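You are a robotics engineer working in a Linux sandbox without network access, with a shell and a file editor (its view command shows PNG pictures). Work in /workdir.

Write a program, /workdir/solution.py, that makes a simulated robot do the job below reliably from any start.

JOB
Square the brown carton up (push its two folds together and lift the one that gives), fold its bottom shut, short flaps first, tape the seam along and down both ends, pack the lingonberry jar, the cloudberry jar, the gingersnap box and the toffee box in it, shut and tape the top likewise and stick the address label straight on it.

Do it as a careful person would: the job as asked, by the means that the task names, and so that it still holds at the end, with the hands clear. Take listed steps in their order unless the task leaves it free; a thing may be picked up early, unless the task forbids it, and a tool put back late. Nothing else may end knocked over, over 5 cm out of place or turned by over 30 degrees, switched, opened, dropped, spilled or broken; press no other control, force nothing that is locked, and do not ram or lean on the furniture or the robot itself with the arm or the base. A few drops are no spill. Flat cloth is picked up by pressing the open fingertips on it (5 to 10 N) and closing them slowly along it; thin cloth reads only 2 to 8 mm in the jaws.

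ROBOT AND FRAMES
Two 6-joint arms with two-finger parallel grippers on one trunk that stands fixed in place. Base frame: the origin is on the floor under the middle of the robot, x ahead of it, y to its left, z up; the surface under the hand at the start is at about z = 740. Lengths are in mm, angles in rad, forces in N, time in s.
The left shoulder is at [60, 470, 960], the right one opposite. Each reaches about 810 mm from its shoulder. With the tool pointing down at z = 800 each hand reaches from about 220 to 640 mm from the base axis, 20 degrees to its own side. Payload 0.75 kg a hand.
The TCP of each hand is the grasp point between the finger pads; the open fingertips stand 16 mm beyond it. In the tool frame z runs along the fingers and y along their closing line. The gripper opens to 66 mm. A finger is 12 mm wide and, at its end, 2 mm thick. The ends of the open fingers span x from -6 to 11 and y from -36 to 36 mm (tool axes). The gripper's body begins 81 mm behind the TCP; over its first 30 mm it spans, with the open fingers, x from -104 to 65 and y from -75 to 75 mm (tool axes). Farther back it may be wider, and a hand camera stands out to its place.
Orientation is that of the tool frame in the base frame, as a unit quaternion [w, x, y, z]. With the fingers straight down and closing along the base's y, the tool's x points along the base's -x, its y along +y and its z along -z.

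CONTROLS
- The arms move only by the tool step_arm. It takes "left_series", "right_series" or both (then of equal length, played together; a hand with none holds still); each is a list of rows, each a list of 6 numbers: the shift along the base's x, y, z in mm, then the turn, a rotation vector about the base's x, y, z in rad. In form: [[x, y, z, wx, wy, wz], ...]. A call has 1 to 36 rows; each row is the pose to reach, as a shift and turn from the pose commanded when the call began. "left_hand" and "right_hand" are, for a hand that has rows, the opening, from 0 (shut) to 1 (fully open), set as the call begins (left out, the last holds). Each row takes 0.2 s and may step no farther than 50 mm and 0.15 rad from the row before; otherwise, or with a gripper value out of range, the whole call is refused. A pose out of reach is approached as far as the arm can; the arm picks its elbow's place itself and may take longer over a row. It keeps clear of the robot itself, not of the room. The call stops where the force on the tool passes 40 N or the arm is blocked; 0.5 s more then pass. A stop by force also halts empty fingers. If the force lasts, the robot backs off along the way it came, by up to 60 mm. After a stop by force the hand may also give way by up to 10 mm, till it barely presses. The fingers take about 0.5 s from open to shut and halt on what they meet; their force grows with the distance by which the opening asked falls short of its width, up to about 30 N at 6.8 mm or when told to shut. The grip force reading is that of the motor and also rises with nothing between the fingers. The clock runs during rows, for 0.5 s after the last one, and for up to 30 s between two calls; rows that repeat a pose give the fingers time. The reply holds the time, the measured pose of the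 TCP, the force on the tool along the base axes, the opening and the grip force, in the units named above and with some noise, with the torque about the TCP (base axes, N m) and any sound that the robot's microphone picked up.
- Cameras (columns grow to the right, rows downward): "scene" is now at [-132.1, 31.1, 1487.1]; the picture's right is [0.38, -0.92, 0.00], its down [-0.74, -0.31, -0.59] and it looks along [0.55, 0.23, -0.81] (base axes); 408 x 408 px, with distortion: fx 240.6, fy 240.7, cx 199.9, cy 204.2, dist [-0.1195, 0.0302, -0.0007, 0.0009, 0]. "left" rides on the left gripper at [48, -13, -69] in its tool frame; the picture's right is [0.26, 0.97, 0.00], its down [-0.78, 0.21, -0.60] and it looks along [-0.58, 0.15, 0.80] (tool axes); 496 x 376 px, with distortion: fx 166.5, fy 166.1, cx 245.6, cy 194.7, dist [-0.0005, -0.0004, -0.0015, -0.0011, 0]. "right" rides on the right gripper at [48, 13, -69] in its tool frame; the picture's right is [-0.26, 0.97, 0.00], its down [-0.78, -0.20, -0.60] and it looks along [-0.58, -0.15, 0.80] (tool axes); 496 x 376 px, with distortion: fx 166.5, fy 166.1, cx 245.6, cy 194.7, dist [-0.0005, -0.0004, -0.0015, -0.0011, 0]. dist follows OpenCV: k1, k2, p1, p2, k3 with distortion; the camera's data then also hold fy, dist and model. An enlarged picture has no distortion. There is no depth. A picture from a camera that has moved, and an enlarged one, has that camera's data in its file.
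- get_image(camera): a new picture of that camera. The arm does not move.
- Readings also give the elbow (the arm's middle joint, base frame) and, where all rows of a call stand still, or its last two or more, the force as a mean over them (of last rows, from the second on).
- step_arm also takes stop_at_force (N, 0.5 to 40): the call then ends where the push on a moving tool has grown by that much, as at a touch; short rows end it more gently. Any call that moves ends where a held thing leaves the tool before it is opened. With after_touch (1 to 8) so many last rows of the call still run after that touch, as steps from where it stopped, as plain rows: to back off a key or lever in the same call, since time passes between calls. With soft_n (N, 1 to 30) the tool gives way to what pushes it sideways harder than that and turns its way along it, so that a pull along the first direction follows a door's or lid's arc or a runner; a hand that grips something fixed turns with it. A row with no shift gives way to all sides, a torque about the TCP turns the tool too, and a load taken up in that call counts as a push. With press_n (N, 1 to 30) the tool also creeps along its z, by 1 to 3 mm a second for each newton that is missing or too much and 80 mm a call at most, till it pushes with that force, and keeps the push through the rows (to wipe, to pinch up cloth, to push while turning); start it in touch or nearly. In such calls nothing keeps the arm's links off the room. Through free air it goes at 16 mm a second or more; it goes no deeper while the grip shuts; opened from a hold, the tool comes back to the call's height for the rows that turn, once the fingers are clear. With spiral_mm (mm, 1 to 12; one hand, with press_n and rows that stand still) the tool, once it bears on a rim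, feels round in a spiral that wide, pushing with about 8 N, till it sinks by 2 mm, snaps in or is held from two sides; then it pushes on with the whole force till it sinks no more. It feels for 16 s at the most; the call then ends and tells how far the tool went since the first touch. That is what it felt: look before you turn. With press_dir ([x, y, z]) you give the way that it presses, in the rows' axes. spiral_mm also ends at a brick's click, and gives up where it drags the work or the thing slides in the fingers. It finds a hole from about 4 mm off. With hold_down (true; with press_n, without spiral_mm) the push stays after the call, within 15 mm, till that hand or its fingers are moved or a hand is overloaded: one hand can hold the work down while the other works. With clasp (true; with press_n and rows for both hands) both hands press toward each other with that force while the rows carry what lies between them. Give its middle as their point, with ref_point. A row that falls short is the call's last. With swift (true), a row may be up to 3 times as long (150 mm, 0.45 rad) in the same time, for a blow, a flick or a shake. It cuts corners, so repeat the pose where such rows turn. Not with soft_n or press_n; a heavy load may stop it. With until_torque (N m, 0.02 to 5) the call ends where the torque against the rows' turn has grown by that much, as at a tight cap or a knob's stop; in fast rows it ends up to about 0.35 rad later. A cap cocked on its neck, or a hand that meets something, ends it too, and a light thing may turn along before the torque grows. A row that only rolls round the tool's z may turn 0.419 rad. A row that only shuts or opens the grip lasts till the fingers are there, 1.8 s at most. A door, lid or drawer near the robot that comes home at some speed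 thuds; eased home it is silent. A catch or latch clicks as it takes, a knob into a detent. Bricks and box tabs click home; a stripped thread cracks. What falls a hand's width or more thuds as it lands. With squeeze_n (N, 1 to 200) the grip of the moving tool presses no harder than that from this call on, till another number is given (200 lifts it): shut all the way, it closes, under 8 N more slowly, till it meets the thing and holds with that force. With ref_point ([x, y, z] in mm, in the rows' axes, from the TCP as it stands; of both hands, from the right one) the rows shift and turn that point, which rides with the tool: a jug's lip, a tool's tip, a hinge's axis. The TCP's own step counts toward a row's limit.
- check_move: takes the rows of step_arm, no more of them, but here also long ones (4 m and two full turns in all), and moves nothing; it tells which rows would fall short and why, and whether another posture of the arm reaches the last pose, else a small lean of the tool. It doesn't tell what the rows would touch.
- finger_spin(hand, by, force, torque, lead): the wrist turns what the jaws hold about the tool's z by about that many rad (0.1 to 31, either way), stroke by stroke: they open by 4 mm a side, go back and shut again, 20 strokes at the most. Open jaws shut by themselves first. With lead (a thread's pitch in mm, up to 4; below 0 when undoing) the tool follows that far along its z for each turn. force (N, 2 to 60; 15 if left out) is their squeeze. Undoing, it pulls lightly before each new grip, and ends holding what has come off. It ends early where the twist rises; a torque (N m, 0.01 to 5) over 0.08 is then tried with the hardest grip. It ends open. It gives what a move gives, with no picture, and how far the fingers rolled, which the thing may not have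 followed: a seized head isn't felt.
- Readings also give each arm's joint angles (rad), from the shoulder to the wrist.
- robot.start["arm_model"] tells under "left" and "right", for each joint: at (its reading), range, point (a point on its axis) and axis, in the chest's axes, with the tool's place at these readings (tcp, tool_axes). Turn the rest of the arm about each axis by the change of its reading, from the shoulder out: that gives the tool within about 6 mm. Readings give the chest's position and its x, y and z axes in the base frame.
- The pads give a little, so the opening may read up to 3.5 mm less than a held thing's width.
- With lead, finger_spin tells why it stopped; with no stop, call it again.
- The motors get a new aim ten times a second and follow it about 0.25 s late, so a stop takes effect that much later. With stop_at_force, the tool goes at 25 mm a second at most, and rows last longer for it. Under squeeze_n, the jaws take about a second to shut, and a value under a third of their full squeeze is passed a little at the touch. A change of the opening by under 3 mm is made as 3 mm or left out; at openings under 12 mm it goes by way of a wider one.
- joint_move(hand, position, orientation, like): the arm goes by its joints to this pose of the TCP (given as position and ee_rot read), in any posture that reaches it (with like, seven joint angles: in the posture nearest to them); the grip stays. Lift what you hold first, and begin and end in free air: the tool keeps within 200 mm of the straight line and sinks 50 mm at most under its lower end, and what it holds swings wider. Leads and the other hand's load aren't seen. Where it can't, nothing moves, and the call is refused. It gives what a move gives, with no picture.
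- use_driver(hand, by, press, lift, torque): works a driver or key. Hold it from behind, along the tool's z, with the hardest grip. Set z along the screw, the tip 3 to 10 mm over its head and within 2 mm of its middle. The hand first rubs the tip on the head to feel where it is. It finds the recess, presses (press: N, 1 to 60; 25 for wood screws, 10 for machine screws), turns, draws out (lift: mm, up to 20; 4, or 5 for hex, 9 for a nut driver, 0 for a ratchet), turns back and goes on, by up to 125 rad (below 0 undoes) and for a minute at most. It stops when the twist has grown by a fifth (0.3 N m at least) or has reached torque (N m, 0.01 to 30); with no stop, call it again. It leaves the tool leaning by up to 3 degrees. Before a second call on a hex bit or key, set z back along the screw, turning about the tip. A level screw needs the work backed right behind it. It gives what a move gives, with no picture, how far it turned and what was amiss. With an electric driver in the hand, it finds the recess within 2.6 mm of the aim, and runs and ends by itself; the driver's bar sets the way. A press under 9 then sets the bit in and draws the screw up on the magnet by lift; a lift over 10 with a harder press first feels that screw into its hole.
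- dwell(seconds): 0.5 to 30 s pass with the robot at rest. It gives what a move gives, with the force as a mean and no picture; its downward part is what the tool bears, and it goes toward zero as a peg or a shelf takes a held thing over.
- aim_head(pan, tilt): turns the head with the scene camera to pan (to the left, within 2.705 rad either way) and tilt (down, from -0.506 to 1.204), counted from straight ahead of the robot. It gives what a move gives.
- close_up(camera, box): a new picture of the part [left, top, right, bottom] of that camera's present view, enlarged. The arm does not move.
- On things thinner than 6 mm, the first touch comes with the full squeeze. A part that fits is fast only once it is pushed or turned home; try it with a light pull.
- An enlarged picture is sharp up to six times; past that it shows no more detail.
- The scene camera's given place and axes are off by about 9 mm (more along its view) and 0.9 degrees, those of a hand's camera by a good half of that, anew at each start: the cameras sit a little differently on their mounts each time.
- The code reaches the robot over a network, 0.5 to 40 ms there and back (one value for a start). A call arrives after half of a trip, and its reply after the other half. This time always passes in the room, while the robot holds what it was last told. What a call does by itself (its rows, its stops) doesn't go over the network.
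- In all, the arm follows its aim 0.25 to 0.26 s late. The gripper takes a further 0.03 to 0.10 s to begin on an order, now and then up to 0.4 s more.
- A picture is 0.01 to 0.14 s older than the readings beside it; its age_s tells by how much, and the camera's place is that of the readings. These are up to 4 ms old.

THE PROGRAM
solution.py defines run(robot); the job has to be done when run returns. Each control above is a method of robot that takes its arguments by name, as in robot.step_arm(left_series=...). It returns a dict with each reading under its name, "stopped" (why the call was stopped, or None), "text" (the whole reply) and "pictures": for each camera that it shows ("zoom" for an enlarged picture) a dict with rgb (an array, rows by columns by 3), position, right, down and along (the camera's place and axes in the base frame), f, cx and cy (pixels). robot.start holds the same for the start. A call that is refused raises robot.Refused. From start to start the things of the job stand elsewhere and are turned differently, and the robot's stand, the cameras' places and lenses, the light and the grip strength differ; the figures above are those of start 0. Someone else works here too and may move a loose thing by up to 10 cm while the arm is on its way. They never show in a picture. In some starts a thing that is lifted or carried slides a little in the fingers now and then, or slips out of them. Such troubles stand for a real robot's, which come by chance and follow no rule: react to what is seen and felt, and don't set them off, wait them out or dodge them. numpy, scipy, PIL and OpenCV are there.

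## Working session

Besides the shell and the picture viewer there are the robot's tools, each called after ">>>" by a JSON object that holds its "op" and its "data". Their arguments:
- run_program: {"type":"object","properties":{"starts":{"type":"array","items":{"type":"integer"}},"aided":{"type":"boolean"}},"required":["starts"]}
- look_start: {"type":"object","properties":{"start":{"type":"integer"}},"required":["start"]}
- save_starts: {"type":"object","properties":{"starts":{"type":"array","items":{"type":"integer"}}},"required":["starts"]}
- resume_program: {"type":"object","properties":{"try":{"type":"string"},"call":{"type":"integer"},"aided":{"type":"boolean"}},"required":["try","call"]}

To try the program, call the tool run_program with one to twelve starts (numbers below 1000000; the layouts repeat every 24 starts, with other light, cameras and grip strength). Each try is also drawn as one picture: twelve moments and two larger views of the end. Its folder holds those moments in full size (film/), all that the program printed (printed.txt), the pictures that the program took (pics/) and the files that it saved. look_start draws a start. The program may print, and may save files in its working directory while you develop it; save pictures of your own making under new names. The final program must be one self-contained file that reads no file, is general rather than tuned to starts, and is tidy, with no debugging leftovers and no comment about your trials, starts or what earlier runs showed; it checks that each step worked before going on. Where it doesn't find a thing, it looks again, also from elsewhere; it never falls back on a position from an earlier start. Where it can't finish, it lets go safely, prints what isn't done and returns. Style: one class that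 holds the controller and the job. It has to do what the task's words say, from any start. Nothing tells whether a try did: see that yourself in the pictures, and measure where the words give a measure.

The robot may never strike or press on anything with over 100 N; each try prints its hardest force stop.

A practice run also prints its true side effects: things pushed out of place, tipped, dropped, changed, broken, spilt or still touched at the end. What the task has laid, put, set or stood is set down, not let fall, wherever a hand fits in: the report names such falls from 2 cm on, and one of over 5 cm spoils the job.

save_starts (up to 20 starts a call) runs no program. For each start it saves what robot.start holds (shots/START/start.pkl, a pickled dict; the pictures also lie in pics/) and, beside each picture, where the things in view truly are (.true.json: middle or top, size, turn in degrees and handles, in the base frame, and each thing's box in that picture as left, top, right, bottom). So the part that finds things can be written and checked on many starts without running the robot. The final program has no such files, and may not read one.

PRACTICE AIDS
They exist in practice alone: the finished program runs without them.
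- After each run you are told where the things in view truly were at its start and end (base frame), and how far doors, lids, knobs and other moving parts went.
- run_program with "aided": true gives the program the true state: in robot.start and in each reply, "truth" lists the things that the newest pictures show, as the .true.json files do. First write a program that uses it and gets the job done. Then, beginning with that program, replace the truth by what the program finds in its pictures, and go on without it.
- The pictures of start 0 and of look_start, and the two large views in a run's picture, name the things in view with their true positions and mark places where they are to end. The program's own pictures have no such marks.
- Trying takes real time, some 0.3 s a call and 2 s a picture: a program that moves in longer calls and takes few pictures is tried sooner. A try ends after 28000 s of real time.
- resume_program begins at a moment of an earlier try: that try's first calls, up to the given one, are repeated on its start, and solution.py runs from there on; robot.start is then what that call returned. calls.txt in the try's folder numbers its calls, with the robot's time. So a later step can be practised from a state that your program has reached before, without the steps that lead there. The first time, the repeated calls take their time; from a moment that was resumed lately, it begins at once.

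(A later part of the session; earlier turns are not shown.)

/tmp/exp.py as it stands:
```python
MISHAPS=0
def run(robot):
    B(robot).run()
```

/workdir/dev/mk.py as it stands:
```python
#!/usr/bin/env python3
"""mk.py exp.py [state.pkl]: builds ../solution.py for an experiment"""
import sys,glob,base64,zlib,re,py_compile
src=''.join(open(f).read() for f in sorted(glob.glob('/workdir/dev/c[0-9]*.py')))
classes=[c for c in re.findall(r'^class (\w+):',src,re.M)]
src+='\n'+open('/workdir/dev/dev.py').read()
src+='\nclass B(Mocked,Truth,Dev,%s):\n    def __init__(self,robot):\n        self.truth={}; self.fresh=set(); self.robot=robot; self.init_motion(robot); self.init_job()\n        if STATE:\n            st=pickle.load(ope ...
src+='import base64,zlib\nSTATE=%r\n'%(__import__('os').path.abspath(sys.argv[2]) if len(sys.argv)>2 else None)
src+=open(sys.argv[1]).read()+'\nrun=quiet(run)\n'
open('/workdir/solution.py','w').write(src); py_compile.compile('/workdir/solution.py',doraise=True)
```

```bash
cd /workdir/dev; ls -la; wc -l c*.py dev.py; cat go.sh; cat e.sh; ls ../runs | tail -5
```

```text
total 22948
drwxr-xr-x 3 agent agent    4096 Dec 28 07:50 .
drwxr-xr-x 8 agent agent    4096 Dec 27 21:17 ..
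-rw-r--r-- 1 agent agent  189666 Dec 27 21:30 007_start20.pkl
-rw-r--r-- 1 agent agent  160902 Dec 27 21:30 007_start8.pkl
-rw-r--r-- 1 agent agent    2709 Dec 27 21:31 a.txt
-rw-r--r-- 1 agent agent     613 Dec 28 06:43 a_.py
-rw-r--r-- 1 agent agent    2719 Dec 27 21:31 b.txt
-rw-r--r-- 1 agent agent 1017422 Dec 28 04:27 b133.pkl
-rw-r--r-- 1 agent agent   10059 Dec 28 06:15 c0_geom.py
-rw-r--r-- 1 agent agent   10682 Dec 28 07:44 c1_motion.py
-rw-r--r-- 1 agent agent    9534 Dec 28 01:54 c2_cal.py
-rw-r--r-- 1 agent agent   13318 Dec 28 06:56 c3_plan.py
-rw-r--r-- 1 agent agent   32211 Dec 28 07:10 c4_shape.py
-rw-r--r-- 1 agent agent   28752 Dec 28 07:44 c5_job.py
-rw-r--r-- 1 agent agent   13475 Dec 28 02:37 c6_see.py
-rw-r--r-- 1 agent agent    5510 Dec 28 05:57 c7_fit.py
-rw-r--r-- 1 agent agent    9326 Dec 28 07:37 c8_look.py
-rw-r--r-- 1 agent agent    3372 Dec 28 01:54 cal.py
-rw-r--r-- 1 agent agent 1017244 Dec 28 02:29 cal125.pkl
-rw-r--r-- 1 agent agent 2515692 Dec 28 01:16 cal8.pkl
-rw-r--r-- 1 agent agent     831 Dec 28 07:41 cl.py
-rw-r--r-- 1 agent agent     518 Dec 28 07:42 cp.py
-rw-r--r-- 1 agent agent   13210 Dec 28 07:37 dev.py
-rw-r--r-- 1 agent agent  504921 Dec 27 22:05 drag16.pkl
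-rw-r--r-- 1 agent agent 2515663 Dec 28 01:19 drag55.pkl
-rw-r--r-- 1 agent agent    1491 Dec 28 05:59 ds.py
-rwxr-xr-x 1 agent agent      72 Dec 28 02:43 e.sh
-rw-r--r-- 1 agent agent    1338 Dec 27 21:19 e1.py
-rw-r--r-- 1 agent agent    1643 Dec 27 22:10 e10.py
-rw-r--r-- 1 agent agent    1769 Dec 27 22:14 e11.py
-rw-r--r-- 1 agent agent     747 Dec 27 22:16 e12.py
-rw-r--r-- 1 agent agent    1274 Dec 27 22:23 e13.py
-rw-r--r-- 1 agent agent    1478 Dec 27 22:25 e14.py
-rw-r--r-- 1 agent agent    1322 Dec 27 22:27 e15.py
-rw-r--r-- 1 agent agent    1482 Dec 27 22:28 e16.py
-rw-r--r-- 1 agent agent    1084 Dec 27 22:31 e17.py
-rw-r--r-- 1 agent agent    1207 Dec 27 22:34 e18.py
-rw-r--r-- 1 agent agent    2596 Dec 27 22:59 e19.py
-rw-r--r-- 1 agent agent    1376 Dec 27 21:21 e2.py
-rw-r--r-- 1 agent agent    1190 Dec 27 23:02 e20.py
-rw-r--r-- 1 agent agent    1278 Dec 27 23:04 e21.py
-rw-r--r-- 1 agent agent    1555 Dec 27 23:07 e22.py
-rw-r--r-- 1 agent agent    2399 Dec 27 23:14 e23.py
-rw-r--r-- 1 agent agent    1242 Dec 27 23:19 e24.py
-rw-r--r-- 1 agent agent     770 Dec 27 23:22 e25.py
-rw-r--r-- 1 agent agent    1934 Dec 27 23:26 e26.py
-rw-r--r-- 1 agent agent    1285 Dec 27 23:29 e27.py
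-rw-r--r-- 1 agent agent    1830 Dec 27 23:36 e28.py
-rw-r--r-- 1 agent agent     978 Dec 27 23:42 e29.py
-rw-r--r-- 1 agent agent    1108 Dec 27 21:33 e3.py
-rw-r--r-- 1 agent agent    1596 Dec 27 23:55 e30.py
-rw-r--r-- 1 agent agent    1949 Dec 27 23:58 e31.py
-rw-r--r-- 1 agent agent     386 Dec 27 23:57 e32.py
-rw-r--r-- 1 agent agent     652 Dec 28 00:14 e33.py
-rw-r--r-- 1 agent agent    2859 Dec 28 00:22 e34.py
-rw-r--r-- 1 agent agent    1128 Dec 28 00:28 e35.py
-rw-r--r-- 1 agent agent     423 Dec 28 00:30 e36.py
-rw-r--r-- 1 agent agent     551 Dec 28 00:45 e37.py
-rw-r--r-- 1 agent agent     899 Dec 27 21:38 e4.py
-rw-r--r-- 1 agent agent    1713 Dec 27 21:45 e5.py
-rw-r--r-- 1 agent agent    1663 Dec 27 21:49 e7.py
-rw-r--r-- 1 agent agent     968 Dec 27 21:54 e8.py
-rw-r--r-- 1 agent agent    2085 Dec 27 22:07 e9.py
-rw-r--r-- 1 agent agent     323 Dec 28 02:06 ed.py
-rw-r--r-- 1 agent agent      35 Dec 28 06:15 f1.py
-rw-r--r-- 1 agent agent 1017136 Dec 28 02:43 f125.pkl
-rw-r--r-- 1 agent agent    1415 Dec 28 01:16 f2.py
-rw-r--r-- 1 agent agent    1868 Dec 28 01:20 f3.py
-rw-r--r-- 1 agent agent    1491 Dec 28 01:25 f4.py
-rw-r--r-- 1 agent agent    1191 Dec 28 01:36 f5.py
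-rw-r--r-- 1 agent agent     791 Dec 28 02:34 f6.py
-rw-r--r-- 1 agent agent     484 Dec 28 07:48 f7.py
-rw-r--r-- 1 agent agent    2993 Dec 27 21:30 fit.py
-rw-r--r-- 1 agent agent  512487 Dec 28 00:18 folded49.pkl
-rw-r--r-- 1 agent agent     768 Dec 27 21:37 fr.py
-rw-r--r-- 1 agent agent    1230 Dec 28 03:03 g1.py
-rw-r--r-- 1 agent agent     920 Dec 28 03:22 g2.py
-rw-r--r-- 1 agent agent    1435 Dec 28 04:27 g3.py
-rw-r--r-- 1 agent agent    1267 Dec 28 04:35 g4.py
-rwxr-xr-x 1 agent agent     158 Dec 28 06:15 go.sh
-rw-r--r-- 1 agent agent  505374 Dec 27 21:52 grip13.pkl
-rw-r--r-- 1 agent agent  505932 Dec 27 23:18 hold36.pkl
-rw-r--r-- 1 agent agent  506106 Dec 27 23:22 hover37.pkl
-rw-r--r-- 1 agent agent     450 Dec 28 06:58 im.py
-rw-r--r-- 1 agent agent    1731 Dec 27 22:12 lay.py
-rw-r--r-- 1 agent agent     289 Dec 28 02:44 ld.py
-rwxr-xr-x 1 agent agent     199 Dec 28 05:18 lf.sh
-rwxr-xr-x 1 agent agent     210 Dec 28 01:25 lg.sh
-rw-r--r-- 1 agent agent    5872 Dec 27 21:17 lib.py
-rwxr-xr-x 1 agent agent     647 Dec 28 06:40 lq.sh
-rwxr-xr-x 1 agent agent     236 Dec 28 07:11 mall.sh
-rw-r--r-- 1 agent agent  518595 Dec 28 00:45 mid52.pkl
-rwxr-xr-x 1 agent agent    1030 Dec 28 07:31 mk.py
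-rwxr-xr-x 1 agent agent     100 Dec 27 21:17 mk.sh
-rwxr-xr-x 1 agent agent     280 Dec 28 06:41 mm.sh
-rwxr-xr-x 1 agent agent    3283 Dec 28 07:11 mock.py
-rw-r--r-- 1 agent agent    1265 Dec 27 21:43 mont.py
-rwxr-xr-x 1 agent agent     270 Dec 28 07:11 mshow.sh
drwxr-xr-x 2 agent agent    4096 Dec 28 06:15 old
-rw-r--r-- 1 agent agent   22698 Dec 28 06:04 old_c5.txt
-rw-r--r-- 1 agent agent     475 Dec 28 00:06 p1.py
-rw-r--r-- 1 agent agent     703 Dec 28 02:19 p10.py
-rw-r--r-- 1 agent agent     517 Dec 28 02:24 p11.py
-rw-r--r-- 1 agent agent 1017774 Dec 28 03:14 p125.pkl
-rw-r--r-- 1 agent agent     652 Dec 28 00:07 p2.py
-rw-r--r-- 1 agent agent    1255 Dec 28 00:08 p3.py
-rw-r--r-- 1 agent agent    1123 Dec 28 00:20 p4.py
-rw-r--r-- 1 agent agent     780 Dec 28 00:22 p5.py
-rw-r--r-- 1 agent agent    1987 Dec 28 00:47 p6.py
-rw-r--r-- 1 agent agent     805 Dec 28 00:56 p7.py
-rw-r--r-- 1 agent agent     708 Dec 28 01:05 p8.py
-rw-r--r-- 1 agent agent    1037 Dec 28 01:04 p9.py
-rw-r--r-- 1 agent agent     844 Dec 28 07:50 pk.py
-rw-r--r-- 1 agent agent     884 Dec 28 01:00 plot.py
-rw-r--r-- 1 agent agent  506854 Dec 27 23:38 pre41.pkl
-rwxr-xr-x 1 agent agent     144 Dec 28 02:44 py
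-rw-r--r-- 1 agent agent     456 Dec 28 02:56 q1.py
-rw-r--r-- 1 agent agent     980 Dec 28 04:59 q2.py
-rw-r--r-- 1 agent agent     798 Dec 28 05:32 q3.py
-rw-r--r-- 1 agent agent     768 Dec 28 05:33 q4.py
-rw-r--r-- 1 agent agent   23082 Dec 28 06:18 q5.pkl
-rw-r--r-- 1 agent agent    2003 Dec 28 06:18 q5.py
-rw-r--r-- 1 agent agent    1006 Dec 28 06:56 q6.py
-rw-r--r-- 1 agent agent     940 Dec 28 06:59 q7.py
-rw-r--r-- 1 agent agent     926 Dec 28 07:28 q8.py
-rw-r--r-- 1 agent agent  514906 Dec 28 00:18 ready49.pkl
-rw-r--r-- 1 agent agent     735 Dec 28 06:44 ro.py
-rw-r--r-- 1 agent agent 1017144 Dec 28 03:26 s125.pkl
-rw-r--r-- 1 agent agent  505906 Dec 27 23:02 sf32.pkl
-rw-r--r-- 1 agent agent  505940 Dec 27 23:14 sf35.pkl
-rwxr-xr-x 1 agent agent     133 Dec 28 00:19 sn.sh
-rw-r--r-- 1 agent agent    1457 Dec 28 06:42 sq.py
-rw-r--r-- 1 agent agent  505806 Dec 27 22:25 sq24.pkl
-rw-r--r-- 1 agent agent    1121 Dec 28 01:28 st.py
-rw-r--r-- 1 agent agent 1017410 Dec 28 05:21 st137.pkl
-rw-r--r-- 1 agent agent    1051 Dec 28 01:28 st2.py
-rw-r--r-- 1 agent agent    2302 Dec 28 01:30 st3.py
-rw-r--r-- 1 agent agent  505825 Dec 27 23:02 st32.pkl
-rw-r--r-- 1 agent agent    2509 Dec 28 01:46 st4.py
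-rw-r--r-- 1 agent agent    3484 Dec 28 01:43 st5.py
-rw-r--r-- 1 agent agent    3344 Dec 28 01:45 st6.py
-rw-r--r-- 1 agent agent    2517 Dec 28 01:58 st7.py
-rw-r--r-- 1 agent agent    1398 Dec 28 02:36 st8.py
-rw-r--r-- 1 agent agent     741 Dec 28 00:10 sv.py
-rw-r--r-- 1 agent agent    1831 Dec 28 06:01 t1.py
-rw-r--r-- 1 agent agent 1017966 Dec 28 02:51 t125.pkl
-rw-r--r-- 1 agent agent 1017658 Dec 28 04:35 t133.pkl
-rw-r--r-- 1 agent agent    1720 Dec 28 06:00 t2.py
-rw-r--r-- 1 agent agent 1018012 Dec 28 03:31 t2125.pkl
-rw-r--r-- 1 agent agent     360 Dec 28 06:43 t3.py
-rw-r--r-- 1 agent agent     635 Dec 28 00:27 t4.py
-rw-r--r-- 1 agent agent  505302 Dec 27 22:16 t80.pkl
-rw-r--r-- 1 agent agent  506145 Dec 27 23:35 taped40.pkl
-rw-r--r-- 1 agent agent     832 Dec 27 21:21 tools.py
-rw-r--r-- 1 agent agent    1406 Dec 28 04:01 top.py
-rw-r--r-- 1 agent agent  506106 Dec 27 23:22 top37.pkl
-rw-r--r-- 1 agent agent    1722 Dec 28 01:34 tp.py
-rw-r--r-- 1 agent agent     810 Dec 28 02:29 tr.py
-rw-r--r-- 1 agent agent     966 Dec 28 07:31 tt.py
-rw-r--r-- 1 agent agent     660 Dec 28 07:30 tv.py
-rw-r--r-- 1 agent agent    1006 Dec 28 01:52 v1.py
-rw-r--r-- 1 agent agent    1258 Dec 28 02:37 v2.py
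-rw-r--r-- 1 agent agent  505965 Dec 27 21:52 vert13.pkl
-rw-r--r-- 1 agent agent   21099 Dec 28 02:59 wp.pkl
-rw-r--r-- 1 agent agent    3361 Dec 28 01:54 wt.py
-rw-r--r-- 1 agent agent     322 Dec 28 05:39 x1.py
-rw-r--r-- 1 agent agent     419 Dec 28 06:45 x2.py
-rw-r--r-- 1 agent agent    1187 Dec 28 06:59 x3.py
-rw-r--r-- 1 agent agent    2940 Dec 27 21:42 xv.py
   269 c0_geom.py
   210 c1_motion.py
   148 c2_cal.py
   228 c3_plan.py
   514 c4_shape.py
   572 c5_job.py
   222 c6_see.py
    87 c7_fit.py
   172 c8_look.py
    60 cal.py
    13 cl.py
     7 cp.py
   163 dev.py
  2665 total
#!/bin/bash
# go.sh 'python settings' [state] [exp.py]
(echo "$1"; cat /workdir/dev/${3:-f1.py}) > /tmp/exp.py; cd /workdir/dev; python3 mk.py /tmp/exp.py $2
#!/bin/bash
cd /workdir/dev; (echo "from ed import *"; cat) | python3 -
092_start98
093_start98
094_start98
095_start98
096_start98
```

```bash
cd /workdir/dev; cat c4_shape.py
```

```text
CARD = 3.5
SIZES = dict(zip(ITEMS, (vec(85, 50, 40), vec(70, 45, 35), vec(52, 52, 66), vec(52, 52, 66))))
SIDES = ('near', 'right', 'far', 'left')
END = 103.5                                 # from the carton's middle to the outside of an end wall
BOTTOM_UP, UPRIGHT = 175.0, 105.5           # height of the shut end above the table
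ROLLER, ROLLER_RADIUS = vec(141.5, -50.5, 0), 12.0
FIRST, LAST = 158.0, -168.0                 # where the roller begins and ends on the carton's outline
SPLAYED = vec(-58, 0, -58, 0)                # where the flaps rest while the carton is packed
ASTRIDE = 58.0                              # the opening of the hand that folds the bottom's first long flap
TAPING = {'left': 1, 'right': -1}           # the sides to which the wrists are bent
FLAT = 12.0                                 # the lean up to which the carton counts as flat
HANDLE = 22.0                               # the width of the tape gun's handle
LABEL = vec(76, 114)
LABEL_PLACE = -26.0                         # how far from the seam its middle goes
LABEL_PINCH = 14.0                          # how far the fingertips reach onto it
GUN_HEIGHT = 29.0                           # of its middle plane when it lies on its side
GUN = [block((-153, -29, -18), (-14, -7, 18)), block((-14, -16, -27), (94, 33, 29)), block((16, -46, -27), (64, 63, 29)),
       block((-2, -34, -27), (82, 51, 29)), block((70, -45, -29), (135, -20, 29)), block((128, -63, -29), (154, -26, 29))]
GUN_PINCH = (vec(-38, -18, -4), tool(180))  # the hand on the handle, its camera toward the nose
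GUN_GRASP = relative(GUN_PINCH, (np.zeros(3), np.eye(3)))


def lying_carton(x, y, yaw, lean=90.0, shut=False):
    """The carton on a long wall whose middle is at x, y; its `upper` end faces the robot."""
    floor = (vec(x, y, TABLE), rz(yaw))
    return {'floor': floor, 'frame': within(floor, (vec(70 * cos(lean), 0, CARD + 70 * sin(lean)), rx(90))), 'lean': lean,
            'upper': np.zeros(4), 'lower': np.full(4, 90.0 * shut), 'top': None}


def yaw_of(frame):
    return bearing(frame[1][:, 0])


def squared(flat, shove):
    return lying_carton(*(flat['floor'][0] + shove * flat['floor'][1][:, 0])[:2], yaw_of(flat['floor']))


def item_boxes(name, frame):
    x, y, z = SIZES[name] / 2
    if 'jar' in name:
        return placed(frame, [(np.zeros(3), rz(a), vec(x, 0.42 * y, z)) for a in (0, 45, 90, 135)])
    return placed(frame, [block((-x, -y, -z), (x, y, z))])


def standing_carton(x, y, yaw, top, upper=(0, 0, 0, 0), lean=90.0):
    floor = (vec(x, y, TABLE), rz(yaw))
    return {'floor': floor, 'frame': raised(floor, top - 54), 'lean': lean, 'upper': vec(*upper),
            'lower': np.full(4, 90.0 * (top == UPRIGHT)), 'top': top}


def carton_panels(carton):
    """Walls and flaps as boxes, by side and part."""
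    slant = 70 * vec(cos(carton['lean']), sin(carton['lean']), 0)
    panels = {}
    for k, side in enumerate(SIDES):
        long, way = k % 2 == 0, 1 if k in (1, 2) else -1
        half, height = (100, 50.5) if long else (70, 47.0)
        wall = within(carton['frame'], (way * (slant if long else vec(100, 0, 0)),
                                        rz(180 * (k // 2) + (0 if long else carton['lean']))))
        panels[side, 'wall'] = placed(wall, [block((-half, -CARD, -height), (half, 0, height))])[0]
        for part, way in (('upper', 1), ('lower', -1)):
            hinge = within(wall, (way * height * UP, rx(-way * carton[part][k])))
            panels[side, part] = placed(hinge, [block((2.5 - half, -CARD, 0), (half - 2.5, 0, 70 * way))])[0]
    return panels


def carton_boxes(carton, *without):
    """The carton's panels, but for the upper flaps of the sides named."""
    return [b for (side, part), b in carton_panels(carton).items() if part != 'upper' or side not in without]


def on_floor(carton, poses):
    """A list of {hand: pose} in the carton's floor frame as a path for each hand."""
    return {h: [within(carton['floor'], p[h]) for p in poses] for h in poses[0]}


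def lifted(poses, by):
    return {h: raised(p, by) for h, p in poses.items()}


def facing(hand, dip, skew=0.0, roll=0.0):
    """Tool axes, in the carton's floor frame, of a hand that points at the carton from its own end."""
    return tool(90 + 90 * SIDE[hand] + skew, dip, roll)


def carried(carton, goal, lift):
    """The carton's frames on the way to a goal frame, with its lowest edge `lift` above the table."""
    corners = (skin(carton_boxes(carton), 500) - carton['frame'][0]) @ carton['frame'][1]
    frames = [between(carton['frame'], goal, part) for part in np.linspace(0, 1, 9)]
    return [carton['frame'], *[(vec(*p[:2], TABLE + lift - (corners @ r[2]).min()), r) for p, r in frames], goal]


def outline(top, way):
    """The roller's middle, and the outward normal, `way` mm from the middle of the seam, over the edge and down the end."""
    flat, radius = END - 6, ROLLER_RADIUS + 5
    angle = np.clip((abs(way) - flat) / radius, 0, math.pi / 2)
    normal = vec(np.sign(way) * math.sin(angle), 0, math.cos(angle))
    down = max(0.0, abs(way) - flat - radius * math.pi / 2)
    return vec(np.clip(way, -flat, flat), 0, top - 5 - down) + radius * normal, normal


def leading(axes, normal, spots):
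    """Of the tool's spots the one that first meets a face with this normal."""
    return min(spots, key=lambda s: normal @ axes @ vec(*s))


def span(frames, carton):
    """Points on the carton at each of its frames."""
    points = (skin(carton_boxes(carton), 45) - carton['frame'][0]) @ carton['frame'][1]
    return np.array([p + points @ r.T for p, r in frames])


class Moves:
    # ------------------------------------------------- the hands at the carton
    # Poses are in the carton's floor frame: x along it to the right, y away from the robot, z up from the table.

    @staticmethod
    def at_fold(hand, lean, squeeze, shove, across, dip, skew):
        """The left fingertips stop the left fold, and the right ones push the right fold up along its arc, while both
        shove the carton to the right. Past square, it rocks up on its right lower edge between them."""
        rock = np.interp(lean, (108, 150), (0, 34))
        along, out = (vec(cos(a), 0, sin(a)) for a in (lean - rock, lean - rock + 90))
        if hand == 'left':
            dip = np.interp(lean, (30, 80, 90, 112, 150), (dip, 42, 42, 37, 15))
            point = vec(min(0, 1.3 * squeeze) - np.interp(lean, (45, 88), (200, 202)), 0, 10.5 * cos(dip))
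            if lean > 88:
                point = 200 * vec(-cos(rock), 0, sin(rock)) + 11 * along + 0.5 * out + 4 * UP
        else:
            dip, skew = np.interp(lean, (10, 30), (dip, 55)), np.interp(lean, (20, 80), (skew, 0))
            point = 140 * along + vec(-squeeze, 0, 2)
            if lean > 88:
                point = np.interp(lean, (115, 135), (140, 130)) * along + 3 * out + 4 * UP
        return reaching(vec(100 + np.interp(lean, (30, 80), (0, shove)), across, 0) + point, facing(hand, dip, -SIDE[hand] * skew), TOE)

    @staticmethod
    def on_flat(hand, x, dip, skew):
        return reaching(vec(x, 0, np.interp(x, (-100, 40), (7, 12))), facing(hand, dip, skew), HEEL)

    @staticmethod
    def at_short_flap(hand, top, angle, skew):
        """The upper finger of the open hand on a short flap; the lower one stays outside the wall."""
        dip, radius = np.interp(angle, (90, 135, 145), (58, 66, 70)), np.interp(angle, (90, 105), (52, 50))
        side = SIDE[hand]
        axes = facing(hand, dip, skew, 90 * side)
        normal = vec(side * cos(angle), 0, sin(angle))
        point = vec(side * (100 - radius * sin(angle)), 0, top - 7 + radius * cos(angle)) + CARD * normal
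        return reaching(point, axes, leading(axes, normal, [(5, y * np.sign(axes[2, 1]), TIP) for y in (33, 35)]))

    @staticmethod
    def at_long_flap(hand, top, angle, radius, side, skew, dip, inside=False):
        """The shut hand on the near flap (side -1) or on the far one. A flap that leans out is lifted by its edge."""
        axes = facing(hand, dip, skew * side * SIDE[hand])
        normal = vec(0, side * cos(angle), sin(angle))
        point = vec(SIDE[hand] * np.interp(angle, (45, 80), (0, 8)), side * (70 - radius * sin(angle)), top - CARD + radius * cos(angle))
        corners = [(x, y, TIP) for x in (TOE[0], HEEL[0]) for y in (-3, 3)]
        if inside:
            return reaching(point, axes, leading(axes, -normal, corners))
        if angle < 0:
            point, normal = vec(0, side * (70 - 76 * sin(angle)), top - CARD + 70 * cos(angle) + radius - 70), vec(0, side, 0)
        return reaching(point + CARD * normal, axes, leading(axes, normal, corners))

    @staticmethod
    def astride(hand, top, angle, radius, side, skew, dip):
        """The inner finger of the open hand on a long flap; the outer one, lower down, keeps the wall from giving way."""
        axes = rx(-22 * side) @ facing(hand, dip, skew * side * SIDE[hand])
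        normal = vec(0, side * cos(angle), sin(angle))
        point = vec(SIDE[hand] * 6, side * (70 - radius * sin(angle)), top - CARD + radius * cos(angle)) + CARD * normal
        inner = -side * np.sign(axes[1, 1]) * (ASTRIDE / 2 + 1)
        return reaching(point, axes, leading(axes, normal, [(x, inner, TIP) for x in (TOE[0], HEEL[0])]))

    @staticmethod
    def on_top(top, height, x, y, skew, dip):
        """The open left hand on the shut flaps."""
        return reaching(vec(x, y, top + height), facing('left', dip, skew), HEEL)

    @staticmethod
    def at_seam(grasp, top, way, lean, off=0.0, y=0.0, tilt=0.0):
        """The right hand with the gun's roller `off` the carton's outline; at lean 0 the gun's nose points down.
        On the left end wall, a tilt lifts the wrist."""
        middle, normal = outline(top, way)
        axes = rx(-np.interp(lean, (35, 60), (0, tilt))) @ np.column_stack([(sin(lean), 0, -cos(lean)), (cos(lean), 0, sin(lean)), (0, -1, 0)])
        return carrier((middle + off * normal + vec(0, y, 0) - axes @ ROLLER, axes), grasp)

    def cutting(self, grasp, top):
        """The gun so far above the tape's end that its blade has cut the tape."""
        return raised(self.at_seam(grasp, top, LAST, 65, 22), 150)

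    @staticmethod
    def at_end_wall(hand, frame, rolling, gap, roll, tilt):
        """The fingertips at an end wall of the carton in this frame. If it is rolled, only the right hand rolls with it."""
        normal = SIDE[hand] * frame[1][:, 0]
        axes = (frame[1] if rolling and hand == 'right' else rz(yaw_of(frame))) @ facing(hand, 0, 0, -SIDE[hand] * roll) @ ry(tilt)
        point = frame[0] + frame[1] @ (vec(0, -24, 16) if rolling else vec(0, 10, 0)) + (END + gap) * normal
        return reaching(point, axes, leading(axes, normal, [TOE, HEEL]))

    # ------------------------------------------------------------ the variants

    @staticmethod
    def ways_of_each(carton, keys, poses):
        """For each hand its variants: poses(hand, *key) in the carton's floor frame, entered from above."""
        def ways(hand):
            for key in keys[hand]:
                path = [within(carton['floor'], p) for p in poses(hand, *key)]
                yield key, [raised(path[0], 55), *path]
        return {h: ways(h) for h in keys}

    def drag_ways(self, carton, goal):
        """Fingertips press on the flat carton and drag it; it takes both hands to turn it."""
        frames = [relative(carton['floor'], between(carton['floor'], goal['floor'], t)) for t in np.linspace(0, 1, 5)]
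        spots = {'left': -40, 'right': 160} if abs(yaw_of(frames[-1])) > 5 else {'right': 80}
        frames = frames if len(spots) == 2 else [(position, np.eye(3)) for position, _ in frames]
        keys = {h: [(x, d, s) for d in (70, 55, 45) for s in (0, 25, 50, -25)] for h, x in spots.items()}
        return self.ways_of_each(carton, keys, lambda h, *key: [within(f, self.on_flat(h, *key)) for f in frames])

    def square_ways(self, carton, shove):
        def ways(across):
            keys = {h: [(across, d, s) for s in (0, 20, 38) for d in dips] for h, dips in (('left', (66, 62)), ('right', (55, 62)))}
            return self.ways_of_each(carton, keys, lambda h, *key: [self.at_fold(h, *s, shove, *key) for s in stations])

        stations = [(carton['lean'], -14)] + [s for s in ((10, 8), (30, 5), (80, 2), (110, 0), (130, 0), (146, 0)) if s[0] > carton['lean']]
        return tuple(map(ways, (0, -25, 25)))

    def short_flap_ways(self, carton):
        return self.ways_of_each(carton, dict.fromkeys(HANDS, ((0,), (12,), (-12,), (-22,))),
                                 lambda h, skew: [self.at_short_flap(h, carton['top'], a, skew) for a in (-25, 30, 90, 135, 160)])

    def long_flap_path(self, carton, hand, side, skew, dip, x=0.0):
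        top, start = carton['top'], min(0, carton['upper'][1 + side])
        stations = [(part * start, 55) for part in (1, 0.7, 0.35) if start < -12 or part == 1]
        stations += [(0, 55), (20, 55), (45, 55), (60, 52), (75, 50), (95, 48)]
        path = [self.at_long_flap(hand, top, *station, side, skew, dip) for station in stations]
        outside = path[0][0] + vec(0, 20 * side, -2), path[0][1]
        return [within(carton['floor'], (p + vec(SIDE[hand] * x, 0, 0), r)) for p, r in (raised(outside, 70), outside, *path)]

    def astride_path(self, carton, hand, side, skew, dip):
        stations = ((min(0, carton['upper'][1 + side]), 55), (20, 55), (45, 54), (60, 50), (75, 46), (95, 43))
        path = [self.astride(hand, carton['top'], *station, side, skew, dip) for station in stations]
        outside = path[0][0] + vec(0, 20 * side, -2), path[0][1]
        return [within(carton['floor'], pose) for pose in (raised(outside, 70), outside, *path)]

    def long_flap_ways(self, carton, hand, side):
        for x, dip, skew in itertools.product((0, 16, 32), (50, 60), (12, 0, 25, -12)):
            yield (skew, dip, x), {hand: self.long_flap_path(carton, hand, side, skew, dip, x)}

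    def second_flap_rooms(self, carton, without=()):
        """For each hand and side that the long flaps may be begun with, the room for the other hand on the other side."""
        return {(h, side): self.room_for(self.long_flap_ways(carton, OTHER[h], -side), 0, -30, without) for side in (-1, 1) for h in HANDS}

    def first_flap_ways(self, carton, without=()):
        """One hand folds a long flap. Meanwhile the other one holds the empty carton by the opposite flap,
        or keeps both short flaps of the packed one down."""
        top, panels, rooms = carton['top'], carton_panels(carton), self.second_flap_rooms(carton, without)
        rooms = {(h, side): room for (h, side), room in rooms.items() if carton['upper'][1 - side] < max(15, carton['upper'][1 + side] + 1)}
        beginnings = [key for key, room in rooms.items() if room >= min(max(rooms.values()), 6)]
        for dip, (hand, side), (lean, way), skew in itertools.product((50, 40), beginnings, ((90, -1), (80, 1), (90, 1), (80, -1)), (0, 12, -12)):
< truncated lines 257-286 >
...on['floor'], p) for p in path])), TAPING['right'])
            room = min(room.min() - 10, self.clearance('right', right, avoid, walls, 22, gun).min() + 10)
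            if room > best[0] and best[0] < 15:
                poses = [within(carton['floor'], self.on_top(top, -6, *hold)) for hold in holds]
                left, reach = inverse('left', *map(np.array, zip(*poses)), TAPING['left'])
                reach = np.minimum(reach, self.clearance('left', left, avoid, walls, 66, []) - 4) + 10
                apart = self.clearance('left', left, [], self.arm_boxes('right', right[1], 22, gun), 66, []) - 4
                rooms = np.minimum(np.minimum(apart, reach), room)
                k = np.argmax(rooms + 0.05 * np.minimum(apart, 50))
                best = max(best, (rooms[k], lean, tilt, holds[k]), key=lambda b: b[0])
        return best

    def pinch_ways(self, carton, goal):
        """A hand pinches a flap and carries the carton to its goal."""
        frames = carried(carton, goal['frame'], 12)
        panels = carton_panels(carton)
        pinches = [(h, 2, 0, facing(h, dip)) for h in HANDS[::-1] for dip in (70, 55, 85)]
        if carton['top'] is None:
            pinches += [(h, 2 - SIDE[h], across * SIDE[h], rx(-90) @ tool(90, dip)) for h in HANDS[::-1]
                        for dip, across in ((48, -13), (35, 5), (25, 25))]
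        for key, (hand, k, across, axes) in enumerate(pinches):
            pinch = within(relative(carton['frame'], panels[SIDES[k], 'upper']), (vec(across, 0, 18), rz(-90 * k) @ axes))
            path = [within(f, pinch) for f in frames]
            entry = backed((path[0][0] + 20 * carton['frame'][1][:, 2], path[0][1]), 36)
            yield key, {hand: [entry, *path, raised(path[-1], 50)]}

    def clasp_ways(self, carton, goal):
        """The hands clasp the carton by its ends and take it to where it is to lie; if it stands, they roll it away from the robot."""
        rolling = carton['top'] is not None
        frames = carried(carton, (goal['frame'][0], goal['frame'][1] @ rx(180 * rolling)), 16 if rolling else 9)

        def ways(hand):
            keys = [(roll, tilt) for tilt in (48, 56, 40) for roll in (0, 25, -25)]
            for key in ((90, 33), (90, 24), (90, 42), (60, 33), (-90, -33), (-60, -30)) if rolling and hand == 'right' else keys:
                path = [self.at_end_wall(hand, f, rolling, gap, *key) for f, gap in ((frames[0], 22), *zip(frames, [0] * 11), (frames[-1], 22))]
                yield key, [raised(path[0], 40), *path, raised(path[-1], 40)]
        return {h: ways(h) for h in HANDS}

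    @staticmethod
    def gun_ways(gun, grasp=GUN_GRASP):
        """The right hand takes the lying gun by its handle and rolls it up on its nose, so that it can't swivel."""
        for skew, lean in ((0, 0), (6, 0), (-6, 0), (6, 6), (12, 6), (12, 12), (16, 16), (-12, 0)):
            path = [carrier((vec(*gun[0][:2], TABLE + 63 * sin(a) + GUN_HEIGHT * cos(a)), gun[1] @ rx(a)), grasp) for a in (0, 22, 34, 46, 58, 66)]
            first = path[0][0] + 20 * sin(lean) * UP, gun[1] @ rx(lean) @ rz(skew) @ gun[1].T @ path[0][1]
            yield (skew, lean), {'right': [raised(first, 70), first, *path[1:-1], raised(path[-1], 130)]}

    @staticmethod
    def item_grasp(name, dip):
        """The tool's pose in an item's frame."""
        return vec(0, 0, SIZES[name][2] / 2 - (12 if 'jar' in name else 11)), tool(0, dip)

    def item_ways(self, hand, name, frame, dips):
        """Down onto an item, or onto its place, from above."""
        toward = bearing(frame[0] - shoulder_of(hand))
        yaws = toward + np.arange(0, 360, 30) if 'jar' in name else yaw_of(frame) + vec(0, 180)
        for dip in dips:
            for yaw in sorted(yaws, key=lambda a: abs(wrap(a - toward))):
                pose = within((frame[0], rz(yaw)), self.item_grasp(name, dip))
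                yield dip, {hand: [raised(pose, 75), pose]}

    def packing_ways(self, name, dips=(78, 85, 70, 62)):
        """The jars go in the middle, and the boxes at the ends, where the hand has to lean inward with them."""
        half, end = SIZES[name] / 2, 1 - 2 * (ITEMS.index(name) % 2)
        for dip, heading in itertools.product(dips, (90, -90)):
            if 'jar' in name:
                frames = [(vec(0, y * end, 5 + half[2]), rz(heading)) for y in (32, 30)]
            else:
                frames = [within((vec(x * end, y * np.sign(heading), 8), ry(-lean * end)), (vec(end * half[1], 0, half[2]), rz(heading)))
                          for x, lean in ((42, 22), (39, 22), (41, 26), (38, 18)) for y in (60 - half[0], 50 - half[0])]
            for frame in frames:
                frame = within(self.carton['floor'], frame)
                pose = within(frame, self.item_grasp(name, dip))
                yield (dip, frame), {'right': [raised(pose, 185), raised(pose, 60), pose]}

    @staticmethod
    def label_grasp(skew, dip, roll):
        """The tool's pose in the frame of the label's pinched end; x runs along the label."""
        return reaching(np.zeros(3), tool(skew, dip, roll), (4, 0, TIP))

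    def peel_ways(self, label):
        """The left hand pinches the end of the label that hangs over the feeder's edge, and draws it off."""
        end = within(label, (vec(0, LABEL_PINCH - LABEL[1] / 2, 0), rz(90)))
        for dip, skew, roll in itertools.product((12, 20), (0, -15, 15, -30, 30, -45), (90, -90)):
            pose = within(end, self.label_grasp(skew, dip, roll))
            path = [raised(backed(pose, 45), 30), backed(pose, 45), pose, raised(pose, 60), raised(pose, 130)]
            yield (skew, dip, roll), {'left': path}

    def over_top(self, key, y, height, slope, x=0.0):
        """The left hand with the label's pinched end at a height over the carton, and the label sloping down from it."""
        end = vec(x + LABEL_PINCH - LABEL[1] / 2, y, UPRIGHT + height), ry(slope)
        return within(end, self.label_grasp(*key))

    def on_label(self, x, y, skew, dip):
        return reaching(vec(x, y, UPRIGHT), facing('right', dip, skew), HEEL)

    def wipe_ways(self, y):
        for dip, skew in itertools.product((55, 65, 45), (0, 12, -12)):
            yield (skew, dip), {'right': [within(self.carton['floor'], self.on_label(x, y, skew, dip)) for x in (50, -52)]}

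    # -------------------------------------------------------------- the places

    def foot_room(self, carton, frames, without=()):
        """How far the carton keeps from other things at these frames."""
        return gaps(span(frames, carton), self.obstacles('carton', *without)).min()

    def carrying_room(self, carton, goal):
        """The room on the way to a goal; the carton needn't keep farther from anything than it is now."""
        frames = carried(carton, goal['frame'], 12)
        return min(self.foot_room(carton, frames[1:]) + max(5, 15 - self.foot_room(carton, frames[:1])), self.foot_room(goal, frames[-1:]) + 5)

    @staticmethod
    def best_of(candidates, tests, enough, least=-12.0):
        """The first candidate that has enough room in all tests, else the one with the most: its room and itself."""
        best = (least, None)
        for candidate in candidates:
            room = np.inf
            for test in tests:
                room = min(room, test(candidate, best[0] + 1))
                if room <= best[0] + 1.5:
                    break
            else:
                best = (room, candidate)
                if room >= enough:
                    break
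        return best

    def room_for(self, ways, opening, beat, without=(), **options):
        return self.choose(ways, self.obstacles('carton', *without), [], 12, beat, openings=dict.fromkeys(HANDS, opening), **options)[0]

    def standing_place(self, lying, top, beat=-12.0):
        """Where a lying carton can be stood up."""
        x, y = lying['floor'][0][:2]
        yaw = yaw_of(lying['floor'])
        places = (standing_carton(u, v, w, top) for w in (yaw, -90) for v in (y, y + 40, y - 40) for u in (330, 300, 360, 275))
        return self.best_of(places, [lambda c, b: self.carrying_room(lying, c),
                                     lambda c, b: self.room_for(self.pinch_ways(lying, c), 30, max(b, beat))], 10)

    def squaring_place(self, flat):
        """Where there is room to square the flat carton up, best also to stand it up, and how far to shove it."""
        x, y = within(flat['floor'], (vec(70, 0, 0), np.eye(3)))[0][:2]
        yaw = yaw_of(flat['floor'])
        moves = sorted(itertools.product(range(310, 491, 20), range(-160, 161, 20), {-90, -80, -70, -100, yaw}),
                       key=lambda m: math.hypot(m[0] - 440, m[1], 2 * (m[2] - yaw), 2 * (m[2] + 80)))
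        places = [lying_carton(u - 70 * cos(w), y + v - 70 * sin(w), w, flat['lean']) for u, v, w in moves]
        least = min(self.foot_room(flat, [flat['frame']]) - 1, 8)
        places = [flat] + [c for c in places if self.foot_room(flat, [between(flat['frame'], c['frame'], t) for t in (0.3, 0.6, 1)]) >= least]
        tests = [lambda c, b: self.room_for(self.square_ways(*c), 0, b),
                 lambda c, b: np.inf if c[0] is flat else self.room_for(self.drag_ways(flat, c[0]), 66, b),
                 lambda c, b: self.foot_room(squared(*c), [squared(*c)['frame']]) - 5,
                 lambda c, b: self.standing_place(squared(*c), BOTTOM_UP, b)[0]]
        best = self.best_of(((c, shove) for c in places if c['floor'][0][0] > 400 for shove in (45, 0, 80)), tests, 7, 4)
        return best if best[1] else self.best_of(((c, shove) for c in places for shove in (45, 0, 80)), tests[:3], 7)

    def turning_place(self, lying, top):
        """Where the lying carton can be stood up: where it lies, or else where it can be carried."""
        y = lying['floor'][0][1]
        places = (lying_carton(u, y + v, w, lying['lean'], top == UPRIGHT)
                  for v in (0, 50, -50, 100) for w in (-45, -25, -70) for u in (400, 430, 370, 460))
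        return self.best_of(itertools.chain([lying], places), [
            lambda c, b: np.inf if c is lying else self.carrying_room(lying, c),
            lambda c, b: np.inf if c is lying else self.room_for(self.clasp_ways(lying, c), 32, b, kink=0.4),
            lambda c, b: self.standing_place(c, top, b)[0] + 6 * (c is lying)], 11)

    def lying_place(self, carton, beat=-12.0):
        """Where the carton, its bottom taped, can be rolled over and then stood up."""
        y = carton['floor'][0][1]
        places = (lying_carton(u, y + v, w, shut=True) for w in (-70, -85) for v in (-30, 0, -70) for u in (420, 400, 445, 380, 470))
        return self.best_of(places, [
            lambda c, b: self.foot_room(carton, carried(carton, (c['frame'][0], c['frame'][1] @ rx(180)), 16)[1:]) + 5,
            lambda c, b: self.room_for(self.clasp_ways(carton, c), 32, max(b, beat), kink=0.4),
            lambda c, b: self.standing_place(c, UPRIGHT, max(b, beat))[0]], 10)

    def working_place(self, top):
        """Where the hands have room to shut and tape the carton."""
        gone = ITEMS if top == UPRIGHT else ()
        free = self.obstacles('carton', 'gun', *gone)
        grips = {'left': 66, 'right': 22}
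        shut = lambda c: {**c, 'upper': np.full(4, 90.0)}
        opened = lambda c: {**c, 'upper': SPLAYED * (top == UPRIGHT)}
        tests = [lambda c, b: self.foot_room(c, [c['frame']]) + 5,
                 lambda c, b: self.room_for(self.pinch_ways(c, c), 30, b - 5) + 5,
                 lambda c, b: self.last_end_way(shut(c), GUN_GRASP, free, min(b, 14))[0],
                 lambda c, b: self.room_for(self.short_flap_ways(c), 66, b, gone) + 5,
                 lambda c, b: max(self.second_flap_rooms(opened(c), gone).values()) + 5,
                 lambda c, b: self.room_for(self.first_flap_ways(opened(c), gone), 50, b - 5, gone) + 5,
                 lambda c, b: self.choose(self.first_end_ways(shut(c), GUN_GRASP), free, carton_boxes(shut(c)), 20, b, openings=grips,
                                          held={'right': placed(GUN_GRASP, GUN)}, bends=TAPING)[0]]
        if top == BOTTOM_UP:
            tests.append(lambda c, b: self.lying_place(shut(c), b - 5)[0] + 5)
        else:
            tests.append(lambda c, b: self.room_for(self.splay_ways(c), 0, b - 5) + 5)
        spots = sorted(itertools.product(range(300, 421, 20), range(-220, -39, 20), (-42, -50, -58, -66)),
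                       key=lambda s: math.hypot(s[0] - 360, s[1] + 130, 4 * (s[2] + 50)))
        return self.best_of((standing_carton(*s, top) for s in spots), tests, 11 if top == BOTTOM_UP else 6.5)

    def packing_way(self, name, dips=(78, 85, 70, 62)):
        sides = [b for (_, part), b in carton_panels(self.carton).items() if part != 'lower']
        avoid, best = self.obstacles('carton', name) + sides, (-np.inf,)
        for dip in dips:
            held = placed(relative(self.item_grasp(name, dip), (np.zeros(3), np.eye(3))), [block(-SIZES[name] / 2, SIZES[name] / 2)])
            found = self.choose(self.packing_ways(name, [dip]), avoid, [], 6, openings={'right': SIZES[name][1] + 8},
                                held={'right': [] if 'jar' in name else held}, bends={'right': 1})
            best = max(best, found, key=lambda f: f[0])
        return best

    def item_room(self, hand, name, frame, dips, beat=-np.inf):
        return self.choose(self.item_ways(hand, name, frame, dips), self.obstacles(name), [], 8, beat,
                           openings={hand: min(66, SIZES[name][1] + 16)}, bends={hand: 1})

    def passing_place(self, name, dip):
        """Where the left hand can set an item down for the right hand to take it at this dip."""
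        start, half = self.things[name], SIZES[name] / 2
        rooms = {d: self.item_room('left', name, start, [d])[0] for d in (75, 60, 48, 88)}
        dips = [d for d, room in rooms.items() if room >= min(1, max(rooms.values()))]
        others = self.obstacles(name, 'board')

        def places():
            for x, y in sorted(itertools.product(range(240, 481, 20), range(-220, 161, 20)), key=lambda p: math.hypot(p[0] - 300, p[1])):
                for yaw in (0,) if 'jar' in name else (-90, -65, -115, -40):
                    points = vec(x, y, TABLE + 4) + skin([block(-half * (1, 1, 0), half * (1, 1, 0))], 30) @ rz(yaw).T
                    board = gaps(points[:, None], self.world['board'])
                    if board.min() > 10 or gaps((points[:, None] + vec(x, y, TABLE + 4)) / 2, self.world['board']).max() < -3.9:
                        level = TABLE + (0 if board.min() > 10 else 8)
                        if gaps((points + 15 * UP)[None], others)[0] > 18:
                            yield vec(x, y, level + half[2]), rz(yaw)

        room, place = self.best_of(places(), [lambda f, b: self.item_room('right', name, f, [dip], b)[0],
                                              lambda f, b: self.item_room('left', name, f, dips, b)[0]], 8)
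        return room, place, dips
```

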